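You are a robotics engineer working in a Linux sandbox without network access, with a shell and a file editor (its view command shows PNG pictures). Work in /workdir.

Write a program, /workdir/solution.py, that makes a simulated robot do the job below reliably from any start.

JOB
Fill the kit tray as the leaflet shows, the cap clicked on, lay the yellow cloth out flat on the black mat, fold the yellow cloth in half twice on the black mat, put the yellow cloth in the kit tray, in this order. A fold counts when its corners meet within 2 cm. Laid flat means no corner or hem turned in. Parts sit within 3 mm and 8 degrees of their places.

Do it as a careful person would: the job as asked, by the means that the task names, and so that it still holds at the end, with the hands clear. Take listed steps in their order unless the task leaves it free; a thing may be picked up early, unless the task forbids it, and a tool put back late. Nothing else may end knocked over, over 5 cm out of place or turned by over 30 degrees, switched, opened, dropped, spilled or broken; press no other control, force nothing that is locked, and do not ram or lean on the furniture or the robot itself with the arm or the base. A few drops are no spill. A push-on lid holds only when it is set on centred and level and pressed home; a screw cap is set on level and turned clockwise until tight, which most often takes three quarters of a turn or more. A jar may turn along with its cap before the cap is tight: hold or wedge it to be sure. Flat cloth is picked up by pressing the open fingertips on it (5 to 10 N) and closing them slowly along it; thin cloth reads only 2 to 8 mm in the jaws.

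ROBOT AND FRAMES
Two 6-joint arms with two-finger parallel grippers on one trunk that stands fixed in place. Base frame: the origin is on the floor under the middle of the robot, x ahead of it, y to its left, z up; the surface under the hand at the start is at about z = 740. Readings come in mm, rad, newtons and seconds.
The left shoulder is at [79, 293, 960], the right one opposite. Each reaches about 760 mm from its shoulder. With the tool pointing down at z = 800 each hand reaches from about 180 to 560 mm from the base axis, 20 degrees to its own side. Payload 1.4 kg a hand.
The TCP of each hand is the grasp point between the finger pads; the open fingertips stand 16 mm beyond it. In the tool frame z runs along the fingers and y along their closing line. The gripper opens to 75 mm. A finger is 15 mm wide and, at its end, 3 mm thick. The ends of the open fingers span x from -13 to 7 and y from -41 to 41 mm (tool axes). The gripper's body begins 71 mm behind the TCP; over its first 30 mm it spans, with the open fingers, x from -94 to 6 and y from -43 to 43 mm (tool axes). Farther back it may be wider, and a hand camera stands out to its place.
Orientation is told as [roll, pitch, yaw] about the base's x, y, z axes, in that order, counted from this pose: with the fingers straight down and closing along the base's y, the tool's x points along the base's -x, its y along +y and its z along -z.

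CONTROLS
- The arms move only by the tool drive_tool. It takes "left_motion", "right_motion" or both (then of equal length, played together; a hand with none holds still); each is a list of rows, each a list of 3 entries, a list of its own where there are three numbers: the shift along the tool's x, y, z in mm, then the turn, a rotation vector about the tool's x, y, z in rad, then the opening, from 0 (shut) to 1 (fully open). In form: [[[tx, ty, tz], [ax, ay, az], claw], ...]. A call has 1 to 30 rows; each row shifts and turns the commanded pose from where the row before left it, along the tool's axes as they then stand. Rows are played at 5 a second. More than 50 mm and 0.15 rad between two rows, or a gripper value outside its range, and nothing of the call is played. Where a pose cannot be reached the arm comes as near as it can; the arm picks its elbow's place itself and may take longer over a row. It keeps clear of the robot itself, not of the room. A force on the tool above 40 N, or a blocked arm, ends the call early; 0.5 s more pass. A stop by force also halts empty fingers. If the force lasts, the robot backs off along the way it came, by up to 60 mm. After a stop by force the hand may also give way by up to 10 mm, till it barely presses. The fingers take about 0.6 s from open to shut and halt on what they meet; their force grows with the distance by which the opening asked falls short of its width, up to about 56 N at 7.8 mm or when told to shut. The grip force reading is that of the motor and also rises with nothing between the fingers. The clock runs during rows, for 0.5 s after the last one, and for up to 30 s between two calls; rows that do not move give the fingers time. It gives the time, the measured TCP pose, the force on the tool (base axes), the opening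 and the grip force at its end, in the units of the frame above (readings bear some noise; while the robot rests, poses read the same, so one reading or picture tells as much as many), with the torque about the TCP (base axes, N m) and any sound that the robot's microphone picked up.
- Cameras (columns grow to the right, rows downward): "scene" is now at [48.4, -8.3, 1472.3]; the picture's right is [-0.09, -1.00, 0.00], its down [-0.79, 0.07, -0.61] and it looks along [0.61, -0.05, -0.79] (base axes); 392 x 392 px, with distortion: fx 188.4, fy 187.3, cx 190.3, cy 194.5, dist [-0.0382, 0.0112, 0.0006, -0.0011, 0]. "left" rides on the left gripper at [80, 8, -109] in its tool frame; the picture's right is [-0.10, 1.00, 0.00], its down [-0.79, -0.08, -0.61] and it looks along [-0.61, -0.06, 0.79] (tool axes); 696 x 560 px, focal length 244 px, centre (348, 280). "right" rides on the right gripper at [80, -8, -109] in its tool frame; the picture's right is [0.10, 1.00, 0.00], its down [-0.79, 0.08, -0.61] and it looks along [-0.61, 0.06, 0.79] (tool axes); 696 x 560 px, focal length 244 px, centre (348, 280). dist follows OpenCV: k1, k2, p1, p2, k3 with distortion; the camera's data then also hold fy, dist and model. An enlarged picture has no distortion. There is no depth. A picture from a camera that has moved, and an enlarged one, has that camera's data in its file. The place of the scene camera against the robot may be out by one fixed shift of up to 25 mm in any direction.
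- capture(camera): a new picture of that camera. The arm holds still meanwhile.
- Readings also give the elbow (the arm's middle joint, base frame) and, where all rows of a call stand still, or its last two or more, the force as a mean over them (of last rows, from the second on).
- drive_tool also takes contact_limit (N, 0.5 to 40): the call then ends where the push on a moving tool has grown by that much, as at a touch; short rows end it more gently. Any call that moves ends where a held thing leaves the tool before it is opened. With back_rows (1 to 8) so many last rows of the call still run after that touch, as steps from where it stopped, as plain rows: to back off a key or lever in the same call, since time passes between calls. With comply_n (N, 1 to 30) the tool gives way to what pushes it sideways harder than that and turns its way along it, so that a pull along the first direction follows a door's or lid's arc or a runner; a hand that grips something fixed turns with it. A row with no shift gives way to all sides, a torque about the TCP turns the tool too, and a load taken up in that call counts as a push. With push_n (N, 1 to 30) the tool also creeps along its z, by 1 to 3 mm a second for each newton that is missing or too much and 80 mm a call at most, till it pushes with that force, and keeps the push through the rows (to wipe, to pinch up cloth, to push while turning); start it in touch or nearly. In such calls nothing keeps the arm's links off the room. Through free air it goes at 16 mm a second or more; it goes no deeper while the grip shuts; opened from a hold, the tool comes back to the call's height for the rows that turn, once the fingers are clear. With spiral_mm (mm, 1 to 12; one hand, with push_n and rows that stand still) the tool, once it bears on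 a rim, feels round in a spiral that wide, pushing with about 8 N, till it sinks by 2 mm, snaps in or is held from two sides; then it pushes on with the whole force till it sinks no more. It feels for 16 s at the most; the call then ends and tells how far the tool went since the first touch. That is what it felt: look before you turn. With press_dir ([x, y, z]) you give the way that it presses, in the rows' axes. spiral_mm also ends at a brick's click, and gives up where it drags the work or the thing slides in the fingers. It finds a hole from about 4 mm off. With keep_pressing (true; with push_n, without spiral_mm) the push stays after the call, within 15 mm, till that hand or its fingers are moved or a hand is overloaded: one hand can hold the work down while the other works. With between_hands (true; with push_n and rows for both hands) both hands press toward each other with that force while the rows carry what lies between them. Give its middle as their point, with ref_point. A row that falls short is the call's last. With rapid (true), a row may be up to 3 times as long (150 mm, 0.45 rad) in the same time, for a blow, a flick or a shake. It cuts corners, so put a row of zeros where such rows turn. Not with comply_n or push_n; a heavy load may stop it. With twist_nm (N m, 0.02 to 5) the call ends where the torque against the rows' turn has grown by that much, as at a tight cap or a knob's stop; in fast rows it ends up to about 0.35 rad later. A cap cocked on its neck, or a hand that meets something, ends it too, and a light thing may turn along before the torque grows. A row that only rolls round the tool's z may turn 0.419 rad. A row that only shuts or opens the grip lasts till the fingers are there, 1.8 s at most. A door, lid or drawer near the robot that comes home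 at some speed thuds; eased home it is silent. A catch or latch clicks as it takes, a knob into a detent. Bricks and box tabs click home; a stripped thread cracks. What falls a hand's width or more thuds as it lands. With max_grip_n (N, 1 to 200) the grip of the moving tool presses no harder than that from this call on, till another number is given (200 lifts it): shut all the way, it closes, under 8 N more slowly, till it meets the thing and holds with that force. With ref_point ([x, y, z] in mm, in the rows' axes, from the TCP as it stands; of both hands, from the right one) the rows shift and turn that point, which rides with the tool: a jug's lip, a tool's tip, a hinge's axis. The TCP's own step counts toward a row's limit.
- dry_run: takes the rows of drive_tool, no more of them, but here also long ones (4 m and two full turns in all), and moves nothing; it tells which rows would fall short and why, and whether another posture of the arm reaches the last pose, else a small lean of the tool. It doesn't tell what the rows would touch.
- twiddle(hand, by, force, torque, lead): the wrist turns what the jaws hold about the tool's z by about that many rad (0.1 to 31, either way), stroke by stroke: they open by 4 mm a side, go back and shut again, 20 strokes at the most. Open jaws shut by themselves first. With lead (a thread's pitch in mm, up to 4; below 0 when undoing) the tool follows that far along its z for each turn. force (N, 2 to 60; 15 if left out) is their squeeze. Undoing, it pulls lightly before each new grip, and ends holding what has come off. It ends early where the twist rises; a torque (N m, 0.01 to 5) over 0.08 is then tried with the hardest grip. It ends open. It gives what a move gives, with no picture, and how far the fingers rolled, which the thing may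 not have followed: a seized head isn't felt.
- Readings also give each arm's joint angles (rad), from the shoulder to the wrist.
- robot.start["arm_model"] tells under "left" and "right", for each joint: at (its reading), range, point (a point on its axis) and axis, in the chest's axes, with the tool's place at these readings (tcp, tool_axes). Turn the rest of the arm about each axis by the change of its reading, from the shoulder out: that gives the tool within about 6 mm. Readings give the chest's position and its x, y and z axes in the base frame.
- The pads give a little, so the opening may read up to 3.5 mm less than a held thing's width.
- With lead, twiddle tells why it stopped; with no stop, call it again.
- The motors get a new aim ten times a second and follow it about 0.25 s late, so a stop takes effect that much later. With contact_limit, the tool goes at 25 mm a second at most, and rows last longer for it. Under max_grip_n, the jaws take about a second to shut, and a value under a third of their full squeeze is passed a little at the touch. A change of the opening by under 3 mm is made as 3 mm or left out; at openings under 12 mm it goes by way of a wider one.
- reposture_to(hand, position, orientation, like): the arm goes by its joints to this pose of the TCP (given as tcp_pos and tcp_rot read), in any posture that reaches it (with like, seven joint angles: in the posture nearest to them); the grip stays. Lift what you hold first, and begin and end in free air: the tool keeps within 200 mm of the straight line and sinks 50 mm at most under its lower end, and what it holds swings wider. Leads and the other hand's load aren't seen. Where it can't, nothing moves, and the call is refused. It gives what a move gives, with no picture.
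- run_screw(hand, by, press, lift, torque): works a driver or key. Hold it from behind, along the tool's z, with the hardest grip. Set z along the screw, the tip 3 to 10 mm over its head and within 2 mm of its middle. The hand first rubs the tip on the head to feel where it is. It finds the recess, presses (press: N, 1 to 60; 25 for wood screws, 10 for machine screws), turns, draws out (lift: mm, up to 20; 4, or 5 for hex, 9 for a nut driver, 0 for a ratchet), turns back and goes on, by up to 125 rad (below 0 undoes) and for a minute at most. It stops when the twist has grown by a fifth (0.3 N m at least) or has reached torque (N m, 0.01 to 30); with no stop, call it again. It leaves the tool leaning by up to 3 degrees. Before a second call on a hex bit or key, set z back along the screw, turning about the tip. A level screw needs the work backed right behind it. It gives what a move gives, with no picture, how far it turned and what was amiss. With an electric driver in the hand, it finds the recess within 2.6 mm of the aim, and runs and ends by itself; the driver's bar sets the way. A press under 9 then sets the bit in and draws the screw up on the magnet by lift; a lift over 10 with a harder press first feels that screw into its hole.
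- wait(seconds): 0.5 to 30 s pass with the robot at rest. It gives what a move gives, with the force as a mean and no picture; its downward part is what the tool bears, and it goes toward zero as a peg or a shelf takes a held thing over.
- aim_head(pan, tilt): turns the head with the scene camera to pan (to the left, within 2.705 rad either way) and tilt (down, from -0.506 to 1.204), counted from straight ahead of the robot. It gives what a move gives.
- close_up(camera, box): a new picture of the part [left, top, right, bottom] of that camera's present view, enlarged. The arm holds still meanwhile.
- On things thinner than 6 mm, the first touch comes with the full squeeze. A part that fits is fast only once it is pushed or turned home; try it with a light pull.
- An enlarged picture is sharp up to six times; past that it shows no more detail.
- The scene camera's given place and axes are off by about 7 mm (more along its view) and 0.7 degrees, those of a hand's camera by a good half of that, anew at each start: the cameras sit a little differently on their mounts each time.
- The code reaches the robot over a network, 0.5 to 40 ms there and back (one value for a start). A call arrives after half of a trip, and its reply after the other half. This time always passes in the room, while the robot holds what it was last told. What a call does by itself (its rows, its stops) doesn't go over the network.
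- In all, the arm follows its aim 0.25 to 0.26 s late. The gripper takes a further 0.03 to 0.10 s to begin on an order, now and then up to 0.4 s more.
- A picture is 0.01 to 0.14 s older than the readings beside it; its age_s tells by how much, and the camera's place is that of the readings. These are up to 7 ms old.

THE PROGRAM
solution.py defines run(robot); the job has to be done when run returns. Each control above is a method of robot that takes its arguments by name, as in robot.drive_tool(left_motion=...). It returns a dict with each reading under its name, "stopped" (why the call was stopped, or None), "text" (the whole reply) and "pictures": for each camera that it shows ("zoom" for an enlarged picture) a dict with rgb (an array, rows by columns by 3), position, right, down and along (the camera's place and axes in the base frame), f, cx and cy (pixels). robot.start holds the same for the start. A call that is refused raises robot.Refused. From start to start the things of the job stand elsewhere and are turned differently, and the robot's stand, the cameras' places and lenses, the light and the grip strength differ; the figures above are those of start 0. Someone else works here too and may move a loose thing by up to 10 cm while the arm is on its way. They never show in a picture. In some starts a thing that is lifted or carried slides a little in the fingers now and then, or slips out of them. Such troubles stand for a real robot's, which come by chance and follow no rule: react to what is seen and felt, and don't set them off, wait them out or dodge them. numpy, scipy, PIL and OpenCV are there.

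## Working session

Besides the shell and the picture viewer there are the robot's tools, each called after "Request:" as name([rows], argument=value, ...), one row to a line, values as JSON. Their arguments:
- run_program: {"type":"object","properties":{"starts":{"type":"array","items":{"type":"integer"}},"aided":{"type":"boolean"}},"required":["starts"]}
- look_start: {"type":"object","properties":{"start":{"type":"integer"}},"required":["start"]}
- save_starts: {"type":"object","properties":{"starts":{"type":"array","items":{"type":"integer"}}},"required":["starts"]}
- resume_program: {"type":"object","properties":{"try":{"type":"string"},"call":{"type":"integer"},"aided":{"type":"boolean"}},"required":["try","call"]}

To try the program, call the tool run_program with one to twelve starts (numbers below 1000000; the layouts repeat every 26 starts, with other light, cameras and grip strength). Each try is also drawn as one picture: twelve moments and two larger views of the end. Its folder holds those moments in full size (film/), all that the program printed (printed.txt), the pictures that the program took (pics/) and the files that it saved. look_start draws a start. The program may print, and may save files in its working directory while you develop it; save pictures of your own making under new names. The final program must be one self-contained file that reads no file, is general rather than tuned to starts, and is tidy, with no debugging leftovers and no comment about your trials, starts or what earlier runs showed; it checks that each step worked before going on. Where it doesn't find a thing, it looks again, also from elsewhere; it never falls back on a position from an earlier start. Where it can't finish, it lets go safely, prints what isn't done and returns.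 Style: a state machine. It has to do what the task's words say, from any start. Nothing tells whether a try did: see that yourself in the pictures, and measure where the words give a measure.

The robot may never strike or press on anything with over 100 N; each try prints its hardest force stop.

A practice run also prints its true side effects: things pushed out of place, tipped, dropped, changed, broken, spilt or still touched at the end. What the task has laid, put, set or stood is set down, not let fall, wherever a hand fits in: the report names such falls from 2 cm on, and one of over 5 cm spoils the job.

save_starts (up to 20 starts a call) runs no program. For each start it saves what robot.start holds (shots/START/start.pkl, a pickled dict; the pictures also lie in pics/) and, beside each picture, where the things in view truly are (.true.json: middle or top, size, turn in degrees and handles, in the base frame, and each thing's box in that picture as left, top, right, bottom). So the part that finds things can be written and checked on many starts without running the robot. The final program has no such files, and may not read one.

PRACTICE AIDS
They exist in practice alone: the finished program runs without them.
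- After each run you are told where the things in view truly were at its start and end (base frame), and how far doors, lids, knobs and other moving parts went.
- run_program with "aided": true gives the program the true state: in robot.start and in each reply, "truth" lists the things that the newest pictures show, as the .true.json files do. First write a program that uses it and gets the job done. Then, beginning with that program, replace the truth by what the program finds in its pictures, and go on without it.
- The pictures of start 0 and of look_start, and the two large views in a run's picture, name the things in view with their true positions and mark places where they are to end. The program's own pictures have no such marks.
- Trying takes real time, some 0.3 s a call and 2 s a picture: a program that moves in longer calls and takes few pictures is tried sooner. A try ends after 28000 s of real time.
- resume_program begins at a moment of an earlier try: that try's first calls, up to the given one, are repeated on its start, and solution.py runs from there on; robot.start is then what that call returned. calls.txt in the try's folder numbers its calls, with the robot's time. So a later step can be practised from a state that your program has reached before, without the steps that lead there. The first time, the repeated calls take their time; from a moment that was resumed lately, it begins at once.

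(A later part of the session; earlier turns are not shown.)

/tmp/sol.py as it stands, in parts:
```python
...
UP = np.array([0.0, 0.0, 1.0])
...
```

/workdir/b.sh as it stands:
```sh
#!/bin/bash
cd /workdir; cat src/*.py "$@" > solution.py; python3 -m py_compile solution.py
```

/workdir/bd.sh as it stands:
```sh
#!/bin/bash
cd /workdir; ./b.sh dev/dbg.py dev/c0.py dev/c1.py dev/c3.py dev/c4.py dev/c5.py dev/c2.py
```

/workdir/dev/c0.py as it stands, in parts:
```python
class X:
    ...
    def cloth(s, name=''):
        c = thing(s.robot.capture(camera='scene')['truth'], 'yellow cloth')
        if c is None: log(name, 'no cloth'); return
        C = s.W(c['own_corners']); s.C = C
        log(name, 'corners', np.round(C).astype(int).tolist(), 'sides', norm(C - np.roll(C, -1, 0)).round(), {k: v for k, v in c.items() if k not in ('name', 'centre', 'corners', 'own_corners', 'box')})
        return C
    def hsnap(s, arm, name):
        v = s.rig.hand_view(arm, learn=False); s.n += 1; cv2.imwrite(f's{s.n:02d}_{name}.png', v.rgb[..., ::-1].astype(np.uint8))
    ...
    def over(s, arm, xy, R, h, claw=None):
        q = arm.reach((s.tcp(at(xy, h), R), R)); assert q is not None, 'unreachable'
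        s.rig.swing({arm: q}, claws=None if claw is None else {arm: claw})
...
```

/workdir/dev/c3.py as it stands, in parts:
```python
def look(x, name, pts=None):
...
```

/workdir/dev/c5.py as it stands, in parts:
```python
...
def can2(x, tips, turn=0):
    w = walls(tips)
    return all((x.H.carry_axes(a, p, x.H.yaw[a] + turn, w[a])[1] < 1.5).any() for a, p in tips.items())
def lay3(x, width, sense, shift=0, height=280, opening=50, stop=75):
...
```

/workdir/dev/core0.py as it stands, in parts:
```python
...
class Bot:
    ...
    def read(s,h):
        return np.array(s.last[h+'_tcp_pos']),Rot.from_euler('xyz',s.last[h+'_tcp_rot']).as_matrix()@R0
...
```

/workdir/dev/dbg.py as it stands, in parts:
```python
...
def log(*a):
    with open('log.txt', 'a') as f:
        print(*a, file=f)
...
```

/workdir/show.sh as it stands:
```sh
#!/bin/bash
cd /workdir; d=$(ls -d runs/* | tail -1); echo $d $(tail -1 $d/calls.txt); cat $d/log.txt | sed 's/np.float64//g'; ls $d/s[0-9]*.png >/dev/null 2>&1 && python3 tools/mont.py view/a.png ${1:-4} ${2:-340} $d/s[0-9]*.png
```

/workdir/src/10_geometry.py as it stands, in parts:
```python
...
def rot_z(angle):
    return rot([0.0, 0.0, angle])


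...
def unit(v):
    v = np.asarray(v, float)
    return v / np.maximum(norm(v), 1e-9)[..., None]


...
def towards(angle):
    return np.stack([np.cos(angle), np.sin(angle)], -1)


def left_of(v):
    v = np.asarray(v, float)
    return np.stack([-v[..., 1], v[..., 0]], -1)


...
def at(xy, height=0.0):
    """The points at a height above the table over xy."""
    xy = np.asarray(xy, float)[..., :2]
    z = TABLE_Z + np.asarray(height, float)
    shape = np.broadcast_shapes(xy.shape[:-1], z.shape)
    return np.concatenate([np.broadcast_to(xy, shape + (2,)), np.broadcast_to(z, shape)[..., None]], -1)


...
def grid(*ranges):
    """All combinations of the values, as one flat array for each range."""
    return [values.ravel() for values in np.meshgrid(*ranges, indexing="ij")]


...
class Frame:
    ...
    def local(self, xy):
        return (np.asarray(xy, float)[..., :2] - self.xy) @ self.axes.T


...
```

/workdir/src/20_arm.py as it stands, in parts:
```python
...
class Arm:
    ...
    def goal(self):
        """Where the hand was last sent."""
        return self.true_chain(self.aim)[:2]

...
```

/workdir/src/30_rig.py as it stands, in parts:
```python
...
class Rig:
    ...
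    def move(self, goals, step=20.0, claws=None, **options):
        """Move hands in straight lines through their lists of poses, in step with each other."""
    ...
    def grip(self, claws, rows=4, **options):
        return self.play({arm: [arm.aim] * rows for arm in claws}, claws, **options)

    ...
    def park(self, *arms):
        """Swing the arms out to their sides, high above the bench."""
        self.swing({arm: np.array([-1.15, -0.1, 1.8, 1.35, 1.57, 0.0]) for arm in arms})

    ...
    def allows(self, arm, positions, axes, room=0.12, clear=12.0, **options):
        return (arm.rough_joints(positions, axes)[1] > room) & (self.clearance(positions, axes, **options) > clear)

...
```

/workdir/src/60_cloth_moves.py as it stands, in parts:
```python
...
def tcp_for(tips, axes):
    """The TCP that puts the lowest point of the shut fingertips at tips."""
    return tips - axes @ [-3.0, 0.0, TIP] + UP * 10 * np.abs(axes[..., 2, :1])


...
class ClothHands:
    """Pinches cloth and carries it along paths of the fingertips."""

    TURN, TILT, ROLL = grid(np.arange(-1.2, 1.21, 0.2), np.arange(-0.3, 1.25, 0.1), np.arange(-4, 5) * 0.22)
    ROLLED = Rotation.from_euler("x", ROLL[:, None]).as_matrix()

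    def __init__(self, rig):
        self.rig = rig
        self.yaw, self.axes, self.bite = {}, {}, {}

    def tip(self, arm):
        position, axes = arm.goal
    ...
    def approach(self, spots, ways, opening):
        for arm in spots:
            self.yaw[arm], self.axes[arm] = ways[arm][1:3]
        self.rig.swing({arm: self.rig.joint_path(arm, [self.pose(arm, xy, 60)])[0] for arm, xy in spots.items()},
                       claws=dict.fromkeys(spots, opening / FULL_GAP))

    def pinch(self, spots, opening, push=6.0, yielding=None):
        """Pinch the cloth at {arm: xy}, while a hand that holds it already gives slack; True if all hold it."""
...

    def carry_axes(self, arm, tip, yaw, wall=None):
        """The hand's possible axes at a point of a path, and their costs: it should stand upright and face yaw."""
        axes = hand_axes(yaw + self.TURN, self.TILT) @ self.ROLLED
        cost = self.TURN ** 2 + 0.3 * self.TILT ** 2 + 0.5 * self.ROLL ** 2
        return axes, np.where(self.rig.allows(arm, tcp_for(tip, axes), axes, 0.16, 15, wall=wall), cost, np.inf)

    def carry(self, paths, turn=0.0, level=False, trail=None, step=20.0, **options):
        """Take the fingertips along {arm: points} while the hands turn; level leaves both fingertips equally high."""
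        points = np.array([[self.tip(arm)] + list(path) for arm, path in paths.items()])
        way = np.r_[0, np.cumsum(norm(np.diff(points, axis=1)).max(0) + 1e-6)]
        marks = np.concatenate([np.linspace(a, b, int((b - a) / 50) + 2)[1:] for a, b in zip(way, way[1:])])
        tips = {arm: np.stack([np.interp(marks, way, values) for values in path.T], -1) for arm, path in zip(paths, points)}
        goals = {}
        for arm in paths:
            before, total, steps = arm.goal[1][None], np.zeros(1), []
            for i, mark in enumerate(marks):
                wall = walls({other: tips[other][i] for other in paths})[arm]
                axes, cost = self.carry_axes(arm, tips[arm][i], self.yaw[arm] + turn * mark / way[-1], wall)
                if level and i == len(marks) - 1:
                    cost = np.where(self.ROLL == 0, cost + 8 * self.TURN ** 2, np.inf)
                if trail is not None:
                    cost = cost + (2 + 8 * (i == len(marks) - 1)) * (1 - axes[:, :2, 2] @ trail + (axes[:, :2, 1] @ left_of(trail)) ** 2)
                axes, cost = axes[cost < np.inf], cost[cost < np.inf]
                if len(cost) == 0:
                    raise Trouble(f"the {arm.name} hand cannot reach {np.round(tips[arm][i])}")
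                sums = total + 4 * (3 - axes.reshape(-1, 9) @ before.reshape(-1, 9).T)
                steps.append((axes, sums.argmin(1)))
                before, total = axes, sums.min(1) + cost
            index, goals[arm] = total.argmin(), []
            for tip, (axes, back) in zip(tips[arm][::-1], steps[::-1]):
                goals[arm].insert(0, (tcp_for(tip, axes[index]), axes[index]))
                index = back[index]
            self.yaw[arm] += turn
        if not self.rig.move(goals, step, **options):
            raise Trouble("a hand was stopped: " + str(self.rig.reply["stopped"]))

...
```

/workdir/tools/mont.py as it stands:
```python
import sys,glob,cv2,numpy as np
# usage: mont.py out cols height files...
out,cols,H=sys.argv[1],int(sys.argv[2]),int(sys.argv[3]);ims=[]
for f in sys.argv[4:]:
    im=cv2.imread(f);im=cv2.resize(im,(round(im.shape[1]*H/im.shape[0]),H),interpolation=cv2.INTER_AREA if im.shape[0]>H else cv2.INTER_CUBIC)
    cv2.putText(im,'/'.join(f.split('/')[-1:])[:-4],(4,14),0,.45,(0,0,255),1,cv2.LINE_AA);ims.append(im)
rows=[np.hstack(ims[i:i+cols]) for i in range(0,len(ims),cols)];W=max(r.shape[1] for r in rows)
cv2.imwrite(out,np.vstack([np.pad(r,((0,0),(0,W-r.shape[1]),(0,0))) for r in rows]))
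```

View /workdir/view/a.png

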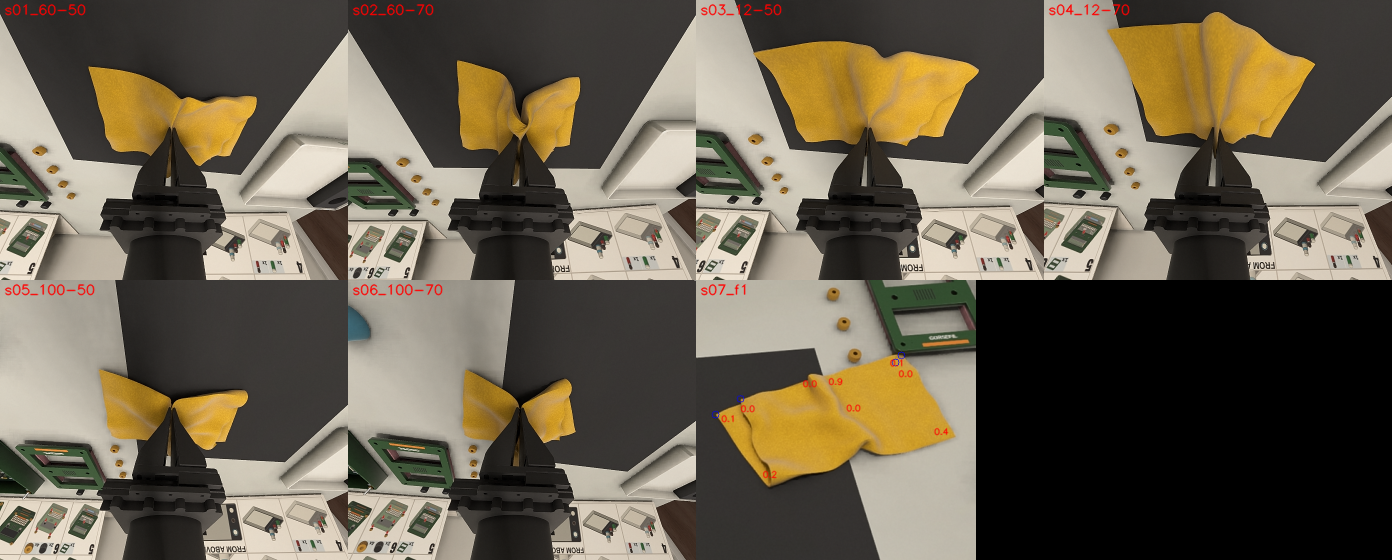

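```bash
cd /workdir; cat >> dev/c5.py <<'E'
def withdraw(x, *arms):
    rig = x.rig; rig.grip(dict.fromkeys(arms, .25), 3)
    rig.move({a: [(a.goal[0] - a.goal[1][:, 2] * 30, a.goal[1]), (a.goal[0] - a.goal[1][:, 2] * 30 + UP * 50, a.goal[1])] for a in arms}, step=10); rig.park(*arms)
def fold2(x, C, a, back=58, opening=56, push=8, sense=1):
    rig = x.rig; H = x.H; M = rig.mat
    order = np.argsort(M.local(C)[:, 1]); e = unit(C[order[2:], :2].mean(0) - C[order[:2], :2].mean(0)); p = C[:, :2].mean(0) + left_of(e) * back
    plan = H.plan({a: p}, {a: e}); H.approach({a: p}, plan[1], opening); H.pinch({a: p}, opening, push); log('pinch', a.gap, H.yaw[a])
    P = lambda k, h: at(p + e * k * sense, h)
    H.carry({a: [P(0, 135), P(-100, 135)]}); x.cloth('  hang'); x.hsnap(a, 'hang')
    H.carry({a: [P(-80, 100), P(20, 30), P(65, 8)]}, trail=-e * sense); x.cloth('  laid'); x.hsnap(a, 'laid'); log(a.goal[1][:, 2])
    withdraw(x, a)
E
cat > dev/c2.py <<'E'
@guard
def run(robot):
    x = X(robot, '/workdir/runs/009_start14/state.pkl'); rig = x.rig; l, r = rig.arms; H = x.H; M = rig.mat
    C = x.cloth(); fold2(x, C, l)
    o, cs, C = look(x, 'f2'); log(x.robot.n)
E
./bd.sh
```

```text
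(no output)
```

Request:
resume_program(try="runs/042_start14", call=315, aided=true)

```text
start 14: the program ran to its end; ended at 586 s after 23 calls; force stops 0; side effects: none; picture: runs/044_start14/film.png
truly, at the start (base frame, mm): screen spray middle [640.0, -219.0, 784.0], turned -47.0 degrees; dust brush middle [585.0, -173.0, 776.0], turned 101.0 degrees; swab tube middle [591.0, -88.0, 773.0], turned 122.0 degrees; spray cap middle [489.0, -113.0, 753.0], turned 57.0 degrees; yellow cloth middle [362.0, 198.0, 759.0], its own corners [[320.0, 298.0, 741.0], [368.0, 220.0, 741.0], [449.0, 172.0, 757.0], [278.0, 156.0, 741.0]], 30% lying open; black mat top [422.0, -135.0, 740.0], turned -90.0 degrees; kit tray top [545.0, 154.0, 744.0], turned -90.0 degrees; kit tray middle [545.0, 185.0, 755.0], turned -90.0 degrees; thumb nut middle [555.0, -355.0, 745.0], turned -90.0 degrees; thumb nut middle [607.0, -355.0, 745.0], turned -90.0 degrees; face plate middle [635.0, -470.0, 755.0], turned -90.0 degrees; panel rest middle [635.0, -470.0, 746.0], turned -90.0 degrees
truly, at the end (base frame, mm): screen spray middle [370.0, -478.0, 784.0], turned -85.0 degrees; dust brush middle [298.0, -479.0, 776.0], turned 49.0 degrees; swab tube middle [359.0, -549.0, 773.0], turned 61.0 degrees; spray cap middle [300.0, -551.0, 753.0], turned -3.0 degrees; yellow cloth middle [443.0, -110.0, 752.0], its own corners [[443.0, -187.0, 769.0], [435.0, -174.0, 770.0], [458.0, -164.0, 741.0], [474.0, -166.0, 762.0]], 25% lying open; black mat top [422.0, -135.0, 740.0], turned -90.0 degrees; kit tray top [553.0, 162.0, 744.0], turned -89.0 degrees
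```

```bash
cd /workdir; ./show.sh 4 392
```

```text
runs/044_start14 338 585.6 s capture
 corners [[526, -236, 741], [513, -215, 745], [519, 28, 742], [526, -7, 752]] sides [ 25. 243.  37. 229.] {'top_z': 770.0, 'lies_open': 0.5}
pinch 2.9 -0.08991502715358857
  hang corners [[496, -217, 767], [484, -222, 769], [486, -186, 741], [497, -199, 754]] sides [13. 46. 21. 22.] {'top_z': 898.0, 'lies_open': 0.1}
  laid corners [[442, -163, 768], [433, -151, 770], [457, -140, 741], [473, -139, 766]] sides [15. 39. 30. 39.] {'top_z': 785.0, 'lies_open': 0.22}
[-0.06 -0.61 -0.79]
f2 corners [[441, -164, 769], [433, -151, 770], [456, -141, 741], [472, -143, 762]] sides [15. 38. 26. 38.] {'top_z': 775.0, 'lies_open': 0.25}
  area 15703
23
```

View /workdir/view/a.png

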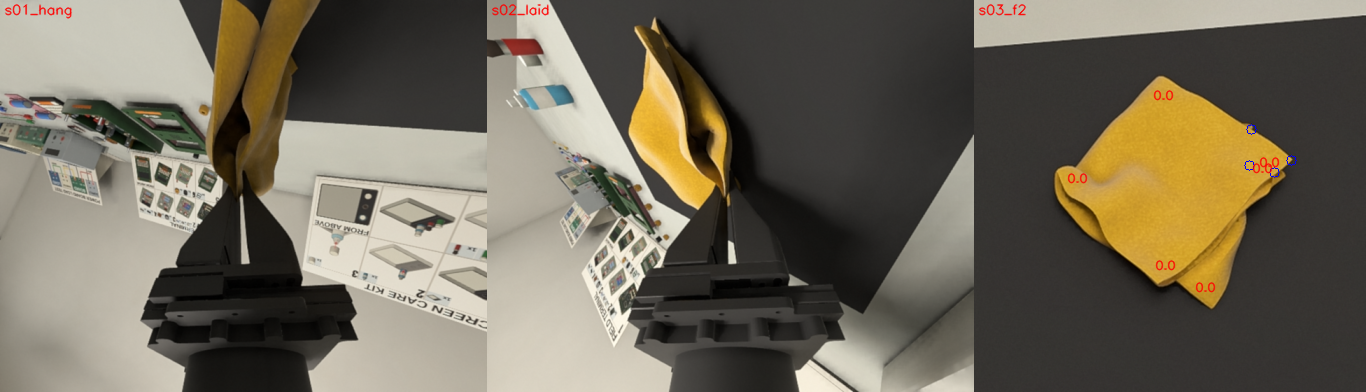

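```bash
cd /workdir; python3 - <<'P'
s=open('src/60_cloth_moves.py').read()
old=s[s.index('    TURN, TILT, ROLL'):s.index('    def __init__')]
s=s.replace(old,'''    TURN, TILT, ROLL = grid(np.arange(-4, 5) * 0.2, np.arange(-9, 13) * 0.1, np.arange(-4, 5) * 0.24)
    SWIVELS = Rotation.from_euler("ZXY", np.stack([TURN, ROLL, -TILT], -1)).as_matrix()

''')
old=s[s.index('    def carry_axes'):s.index('        points = np.array([[self.tip')]
s=s.replace(old,'''    def carry_axes(self, arm, tip, turn, wall=None):
        """The hand's possible axes at a point of a path, and what they cost in twist of the pinched cloth."""
        axes = rot_z(self.yaw[arm] + turn) @ self.SWIVELS @ rot_z(-self.yaw[arm]) @ self.axes[arm]
        cost = self.TURN ** 2 + 0.5 * self.TILT ** 2 + 0.5 * self.ROLL ** 2
        return axes, np.where(self.rig.allows(arm, tcp_for(tip, axes), axes, 0.16, 13, wall=wall), cost, np.inf)

    def carry(self, paths, turn=0.0, level=False, trail=None, step=20.0, **options):
        """Take the fingertips along {arm: points} while the hands turn.

        Level ends with both fingertips equally high; with trail, the fingers lean that way to lay the ridge over."""
''')
s=s.replace("self.carry_axes(arm, tips[arm][i], self.yaw[arm] + turn * mark / way[-1], wall)","self.carry_axes(arm, tips[arm][i], turn * mark / way[-1], wall)")
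old=s[s.index('                if trail is not None:'):s.index('                axes, cost = axes[cost < np.inf]')]
s=s.replace(old,'''                if trail is not None:
                    lean = self.ROLL * (left_of(towards(self.yaw[arm])) @ trail)
                    cost = cost + 30 * (self.TURN ** 2 + self.TILT ** 2) - lean * (0.5 + 4 * (i == len(marks) - 1))
''')
s=s.replace("            self.yaw[arm] += turn\n","            self.yaw[arm], self.axes[arm] = self.yaw[arm] + turn, rot_z(turn) @ self.axes[arm]\n")
open('src/60_cloth_moves.py','w').write(s)
P
sed -i 's/x.H.carry_axes(a, p, x.H.yaw\[a\] + turn, w\[a\])/x.H.carry_axes(a, p, turn, w[a])/' dev/c5.py
cat >> dev/c5.py <<'E'
def fold2(x, C, a, back=58, opening=56, push=8, sense=1):
    rig = x.rig; H = x.H; M = rig.mat
    order = np.argsort(M.local(C)[:, 1]); e = unit(C[order[2:], :2].mean(0) - C[order[:2], :2].mean(0)); p = C[:, :2].mean(0) + left_of(e) * back
    plan = H.plan({a: p}, {a: e}); H.approach({a: p}, plan[1], opening); H.pinch({a: p}, opening, push); log('pinch', a.gap, H.yaw[a], a.goal[1][:, 2])
    P = lambda k, h: at(p + e * k * sense, h)
    H.carry({a: [P(0, 135), P(-100, 135)]}, trail=e * 0); x.cloth('  hang'); x.hsnap(a, 'hang'); log(a.goal[1][:, 2])
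    H.carry({a: [P(-80, 100), P(20, 30), P(65, 8)]}, trail=-e * sense); x.cloth('  laid'); x.hsnap(a, 'laid'); log(a.goal[1][:, 2])
    withdraw(x, a)
E
sed -i 's/fold2(x, C, l)/fold2(x, C, r, sense=-1)/' dev/c2.py; ./bd.sh
```

```text
(no output)
```

Request:
resume_program(try="runs/042_start14", call=315, aided=true)

```text
start 14: the program ran to its end; ended at 584 s after 21 calls; force stops 0; side effects: none; picture: runs/045_start14/film.png
truly, at the start (base frame, mm): screen spray middle [640.0, -219.0, 784.0], turned -47.0 degrees; dust brush middle [585.0, -173.0, 776.0], turned 101.0 degrees; swab tube middle [591.0, -88.0, 773.0], turned 122.0 degrees; spray cap middle [489.0, -113.0, 753.0], turned 57.0 degrees; yellow cloth middle [362.0, 198.0, 759.0], its own corners [[320.0, 298.0, 741.0], [368.0, 220.0, 741.0], [449.0, 172.0, 757.0], [278.0, 156.0, 741.0]], 30% lying open; black mat top [422.0, -135.0, 740.0], turned -90.0 degrees; kit tray top [545.0, 154.0, 744.0], turned -90.0 degrees; kit tray middle [545.0, 185.0, 755.0], turned -90.0 degrees; thumb nut middle [555.0, -355.0, 745.0], turned -90.0 degrees; thumb nut middle [607.0, -355.0, 745.0], turned -90.0 degrees; face plate middle [635.0, -470.0, 755.0], turned -90.0 degrees; panel rest middle [635.0, -470.0, 746.0], turned -90.0 degrees
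truly, at the end (base frame, mm): screen spray middle [370.0, -478.0, 784.0], turned -85.0 degrees; dust brush middle [298.0, -479.0, 776.0], turned 49.0 degrees; swab tube middle [359.0, -549.0, 773.0], turned 61.0 degrees; spray cap middle [300.0, -551.0, 753.0], turned -3.0 degrees; yellow cloth middle [465.0, -142.0, 747.0], its own corners [[531.0, -91.0, 745.0], [497.0, -88.0, 741.0], [508.0, -67.0, 744.0], [508.0, -91.0, 755.0]], 27% lying open; black mat top [422.0, -135.0, 740.0], turned -90.0 degrees; kit tray top [553.0, 162.0, 744.0], turned -89.0 degrees
```

```bash
cd /workdir; ./show.sh 4 392
```

```text
runs/045_start14 336 583.9 s capture
 corners [[526, -236, 741], [513, -215, 745], [519, 28, 742], [526, -7, 752]] sides [ 25. 243.  37. 229.] {'top_z': 770.0, 'lies_open': 0.5}
pinch 2.8 0.04700970769615076 [-0. -0. -1.]
  hang corners [[538, -11, 776], [509, -8, 764], [515, 6, 757], [514, 8, 784]] sides [32. 17. 27. 32.] {'top_z': 901.0, 'lies_open': 0.1}
[-0.01  0.24 -0.97]
  laid corners [[529, -69, 745], [495, -66, 741], [505, -46, 746], [505, -70, 756]] sides [34. 23. 26. 26.] {'top_z': 773.0, 'lies_open': 0.26}
[-0.03  0.66 -0.75]
f2 corners [[529, -68, 745], [495, -65, 741], [506, -44, 744], [506, -68, 755]] sides [34. 24. 26. 25.] {'top_z': 773.0, 'lies_open': 0.27}
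  area 17130
21
```

View /workdir/view/a.png

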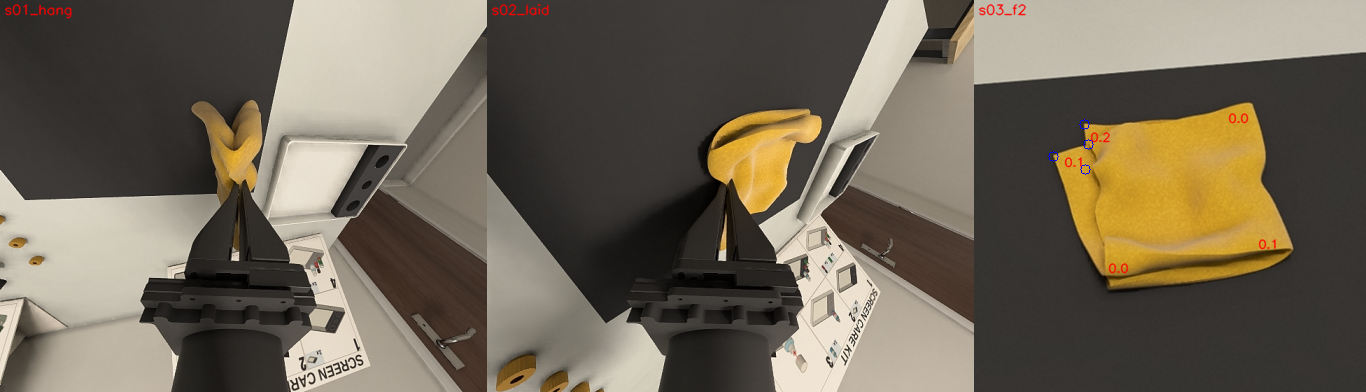

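```bash
cd /workdir; ls; wc -l src/*.py dev/*.py; cat src/00_head.py src/10_geometry.py
```

```text
__pycache__
b.sh
bd.sh
dev
pics
rows.sh
runs
shots
show.sh
solution.py
src
start0
tools
view
   24 src/00_head.py
  246 src/10_geometry.py
  261 src/20_arm.py
  332 src/30_rig.py
   71 src/55_cloth_sight.py
  170 src/60_cloth_moves.py
   27 dev/c0.py
   15 dev/c1.py
    5 dev/c2.py
   35 dev/c3.py
   75 dev/c4.py
  167 dev/c5.py
   26 dev/cal.py
   79 dev/core0.py
   46 dev/dbg.py
   12 dev/e1.py
   16 dev/e2.py
 1607 total
"""Pack the screen care kit: parts into the foam, cap on, cloth flat, folded twice, into the tray.

Lengths are in mm and angles in rad. The world frame is the base frame as the scene camera first
sees the mat in it; both arms and all cameras are calibrated against the mat's edges.
"""
import itertools

import cv2
import numpy as np
from scipy import ndimage, optimize
from scipy.spatial.transform import Rotation

HANDS = ("left", "right")
TABLE_Z = 740.0
UP = np.array([0.0, 0.0, 1.0])
TOOL_DOWN = np.diag([-1.0, 1.0, -1.0])
FULL_GAP = 75.0
TIP = 16.0                                  # the fingertips stand this far beyond the TCP
MAT_HALF = np.array([155.0, 175.0])         # along the bench's depth and width


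class Trouble(Exception):
    """A step could not be done."""


# ---------------------------------------------------------------- geometry

def rot(vector):
    return cv2.Rodrigues(np.asarray(vector, float))[0]


def rotvec(matrix):
    return Rotation.from_matrix(matrix).as_rotvec()


def rot_z(angle):
    return rot([0.0, 0.0, angle])


def norm(v):
    return np.linalg.norm(v, axis=-1)


def unit(v):
    v = np.asarray(v, float)
    return v / np.maximum(norm(v), 1e-9)[..., None]


def wrap(angle):
    return (angle + np.pi) % (2 * np.pi) - np.pi


def heading(v):
    return float(np.arctan2(v[1], v[0]))


def towards(angle):
    return np.stack([np.cos(angle), np.sin(angle)], -1)


def left_of(v):
    v = np.asarray(v, float)
    return np.stack([-v[..., 1], v[..., 0]], -1)


def cross2(a, b):
    return a[..., 0] * b[..., 1] - a[..., 1] * b[..., 0]


def at(xy, height=0.0):
    """The points at a height above the table over xy."""
    xy = np.asarray(xy, float)[..., :2]
    z = TABLE_Z + np.asarray(height, float)
    shape = np.broadcast_shapes(xy.shape[:-1], z.shape)
    return np.concatenate([np.broadcast_to(xy, shape + (2,)), np.broadcast_to(z, shape)[..., None]], -1)


def hand_axes(yaw, tilt=0.0, lean=None):
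    """Tool axes for a hand that faces the heading yaw and tilts its fingers from straight down towards lean."""
    yaw, tilt, lean = np.broadcast_arrays(yaw, tilt, yaw if lean is None else lean)
    angles = np.stack([lean, -tilt, yaw - lean], -1).reshape(-1, 3)
    return Rotation.from_euler("ZYZ", angles).as_matrix().reshape(yaw.shape + (3, 3)) @ TOOL_DOWN


def grid(*ranges):
    """All combinations of the values, as one flat array for each range."""
    return [values.ravel() for values in np.meshgrid(*ranges, indexing="ij")]


def box_corners(half):
    return np.array([[1, 1], [-1, 1], [-1, -1], [1, -1]]) * np.asarray(half, float)


class Frame:
    """A place and a heading on the table."""

    def __init__(self, xy, yaw):
        self.xy, self.yaw = np.array(xy, float), float(yaw)
        self.axes = np.array([towards(yaw), left_of(towards(yaw))])

    def world(self, local):
        return self.xy + np.asarray(local, float) @ self.axes

    def local(self, xy):
        return (np.asarray(xy, float)[..., :2] - self.xy) @ self.axes.T


def polygon_samples(corners, count, margin=0.03):
    """Points along the sides of a counter-clockwise polygon, with their outward normals."""
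    share = np.linspace(margin, 1 - margin, count)[:, None]
    sides = list(zip(corners, np.roll(corners, -1, 0)))
    points = np.vstack([a + (b - a) * share for a, b in sides])
    normals = np.repeat([-left_of(unit(b - a)) for a, b in sides], count, 0)
    return points, normals


# ---------------------------------------------------------------- pictures

class View:
    """A picture with its camera's pose, and a mask of what the robot hides in it."""

    def __init__(self, picture):
        self.rgb = np.asarray(picture["rgb"], np.float32)
        self.gray = self.rgb.mean(2)
        self.f = float(picture["f"])
        self.centre = np.array([picture["cx"], picture["cy"]]) - 0.5
        self.position = np.array(picture["position"], float)
        axes = np.array([picture["right"], picture["down"], picture["along"]], float).T
        self.axes = Rotation.from_matrix(axes).as_matrix()
        self.hidden = np.zeros(self.gray.shape, np.uint8)

    def project(self, points, pose=None):
        position, axes = pose or (self.position, self.axes)
        local = (np.asarray(points, float) - position) @ axes
        return self.centre + self.f * local[..., :2] / np.maximum(local[..., 2:], 1.0)

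    def rays(self, pixels):
        flat = (np.asarray(pixels, float) - self.centre) / self.f
        return unit(np.concatenate([flat, np.ones_like(flat[..., :1])], -1) @ self.axes.T)

    def on_table(self, pixels, height=0.0):
        rays = self.rays(pixels)
        length = (TABLE_Z + height - self.position[2]) / np.minimum(rays[..., 2], -1e-3)
        return (self.position + rays * length[..., None])[..., :2]

    def sees(self, pixels, border=2):
        rows, columns = self.gray.shape
        u, v = np.rint(np.moveaxis(np.clip(pixels, -9, 9999), -1, 0)).astype(int)
        inside = (u >= border) & (v >= border) & (u < columns - border) & (v < rows - border)
        return inside & (self.hidden[np.clip(v, 0, rows - 1), np.clip(u, 0, columns - 1)] == 0)

    def hide(self, points, margin=0):
        """Mask the convex hull of these points."""
        pixels = np.clip(self.project(points), -4000, 4000)
        hull = cv2.convexHull(np.rint(pixels).astype(np.int32))
        cv2.fillConvexPoly(self.hidden, hull, 1)
        if margin >= 1:
            cv2.polylines(self.hidden, [hull], True, 1, int(2 * margin))


def sample(image, pixels):
    """Bilinear values of an image at pixels of any shape."""
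    pixels = np.asarray(pixels, np.float32)
    flat = pixels.reshape(-1, 2)
    padded = np.zeros((-(-max(len(flat), 1) // 512) * 512, 2), np.float32)
    padded[:len(flat)] = np.clip(flat, -9, 9999)
    values = cv2.remap(image, padded.reshape(-1, 512, 2), None, cv2.INTER_LINEAR,
                       borderMode=cv2.BORDER_REPLICATE)
    return values.reshape((-1,) + image.shape[2:])[:len(flat)].reshape(pixels.shape[:-1] + image.shape[2:])


def pixel_normals(view, points, outward, pose=None):
    """Pixels of contour points that lie level, and the contour's outward normals in the picture."""
    pixels = view.project(points, pose)
    flat = np.zeros_like(points)
    flat[:, :2] = left_of(outward)
    normals = left_of(unit(view.project(points + flat, pose) - pixels))
    flat[:, :2] = outward
    side = np.sign(np.sum(normals * (view.project(points + flat, pose) - pixels), -1))
    return pixels, normals * side[:, None]


def find_steps(image, pixels, normals, reach, accept):
    """Where the image rises most along each normal; accept(inner, outer) picks the steps that count."""
    span = 6
    offsets = np.arange(-reach - span / 2, reach + span / 2 + 0.1, 0.5)
    profile = sample(image, pixels[:, None] + offsets[:, None] * normals[:, None])
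    inner, outer = profile[:, :-2 * span], profile[:, 2 * span:]
    slope = ndimage.gaussian_filter1d(profile, 1.5, axis=1, order=1)[:, span:-span]
    slope = slope * accept(inner, outer) / (1 + (offsets[span:-span] / (1.5 * reach)) ** 2)
    best = slope.argmax(1)
    rows = np.arange(len(best))
    window = profile[rows[:, None], best[:, None] + np.arange(2 * span + 1)]
    rise = np.maximum(window[:, -1:] - window[:, :1], 1e-6)
    below = np.clip((window[:, -1:] - window) / rise, 0, 1).sum(1) - 0.5
    return pixels + (offsets[best] + 0.5 * below)[:, None] * normals, slope[rows, best] > 0


def dark_to_light(inner, outer):
    return (inner < 0.68 * outer) & (outer - inner > 20) & (inner < 115)


def robust_fit(misfit, start, sigma, scale, steps=3, noise=1.0):
    """Gauss-Newton fit with Cauchy weights and a prior round zero; also gives the data's information."""
    x, sigma = np.array(start, float), np.asarray(sigma, float)
    information = np.zeros((len(x), len(x)))
    for _ in range(steps):
        error = misfit(x)
        slope = np.array([(misfit(x + d) - error) / d.sum() for d in np.diag(sigma * 1e-3)]).T
        weighted = slope.T / (1 + (error / scale) ** 2) / noise ** 2
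        information = weighted @ slope
        x -= np.linalg.solve(information + np.diag(sigma ** -2.0), weighted @ error + x / sigma ** 2)
    return x, information


def shifted(pose, twist):
    return pose[0] + twist[:3], rot(twist[3:]) @ pose[1]


def twist_between(start, end):
    return np.r_[end[0] - start[0], cv2.Rodrigues(end[1] @ start[1].T)[0].ravel()]


def fit_to_mat(view, mat, slack, guess=None):
    """The camera pose in which the mat's edges fit the picture, its information, and how well they fit."""
    outline, outward = polygon_samples(mat.world(box_corners(MAT_HALF)), 50)
    points, pose = at(outline), (view.position, view.axes)
    twist = np.zeros(6) if guess is None else guess
    sigma = np.r_[[300.0] * 3, [1.0] * 3] * slack
    reach = slack * view.f * 1.5
    while True:
        reach = max(reach, 2.5)
        pixels, normals = pixel_normals(view, points, outward, shifted(pose, twist))
        hits, good = find_steps(view.gray, pixels, normals, reach, dark_to_light)
        good &= view.sees(pixels, 4) & view.sees(hits, 4)

        def misfit(x):
            return np.sum((view.project(points[good], shifted(pose, x)) - hits[good]) * normals[good], -1)

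        twist, information = robust_fit(misfit, twist, sigma, reach / 7, noise=0.5)
        if reach <= 2.5:
            fitting = np.zeros(len(points), bool)
            fitting[good] = np.abs(misfit(twist)) < 0.7
            return shifted(pose, twist), information, fitting.reshape(4, -1).sum(1)
        reach /= 2


def find_mat(view):
    """The mat's frame from one picture: x runs away from the robot across the bench."""
    cell = 4.0
    cells = np.stack(np.meshgrid(np.arange(-60, 900, cell), np.arange(-800, 800, cell), indexing="ij"), -1)
    pixels = view.project(at(cells))
    shade = np.log(sample(view.gray, pixels) + 5)
    seen = view.sees(pixels)
    if seen.sum() < 5000:
        return None
    light = np.percentile(shade[seen], 85)
    darkness = (np.clip((light - shade - 0.6) / 0.25, -1, 1) * seen).astype(np.float32)
    offsets = np.stack(np.meshgrid(*[np.arange(-64, 65) * cell] * 2, indexing="ij"), -1)
    best = (-np.inf, None)
    for yaw in np.radians(np.arange(-90, 90, 2)):
        beyond = (np.abs(Frame([0, 0], yaw).local(offsets)) - MAT_HALF).max(-1)
        bands = [(beyond < 0, 0.5), ((beyond > -14) & (beyond < 0), 0.5), ((beyond > 0) & (beyond < 14), -1.0)]
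        kernel = sum(band * weight / band.sum() for band, weight in bands).astype(np.float32)
        score = cv2.filter2D(darkness, -1, kernel, borderType=cv2.BORDER_CONSTANT)
        index = np.unravel_index(score.argmax(), score.shape)
        if score[index] > best[0]:
            best = (score[index], Frame(cells[index], yaw))
    return best[1] if best[0] > 0.9 else None
```

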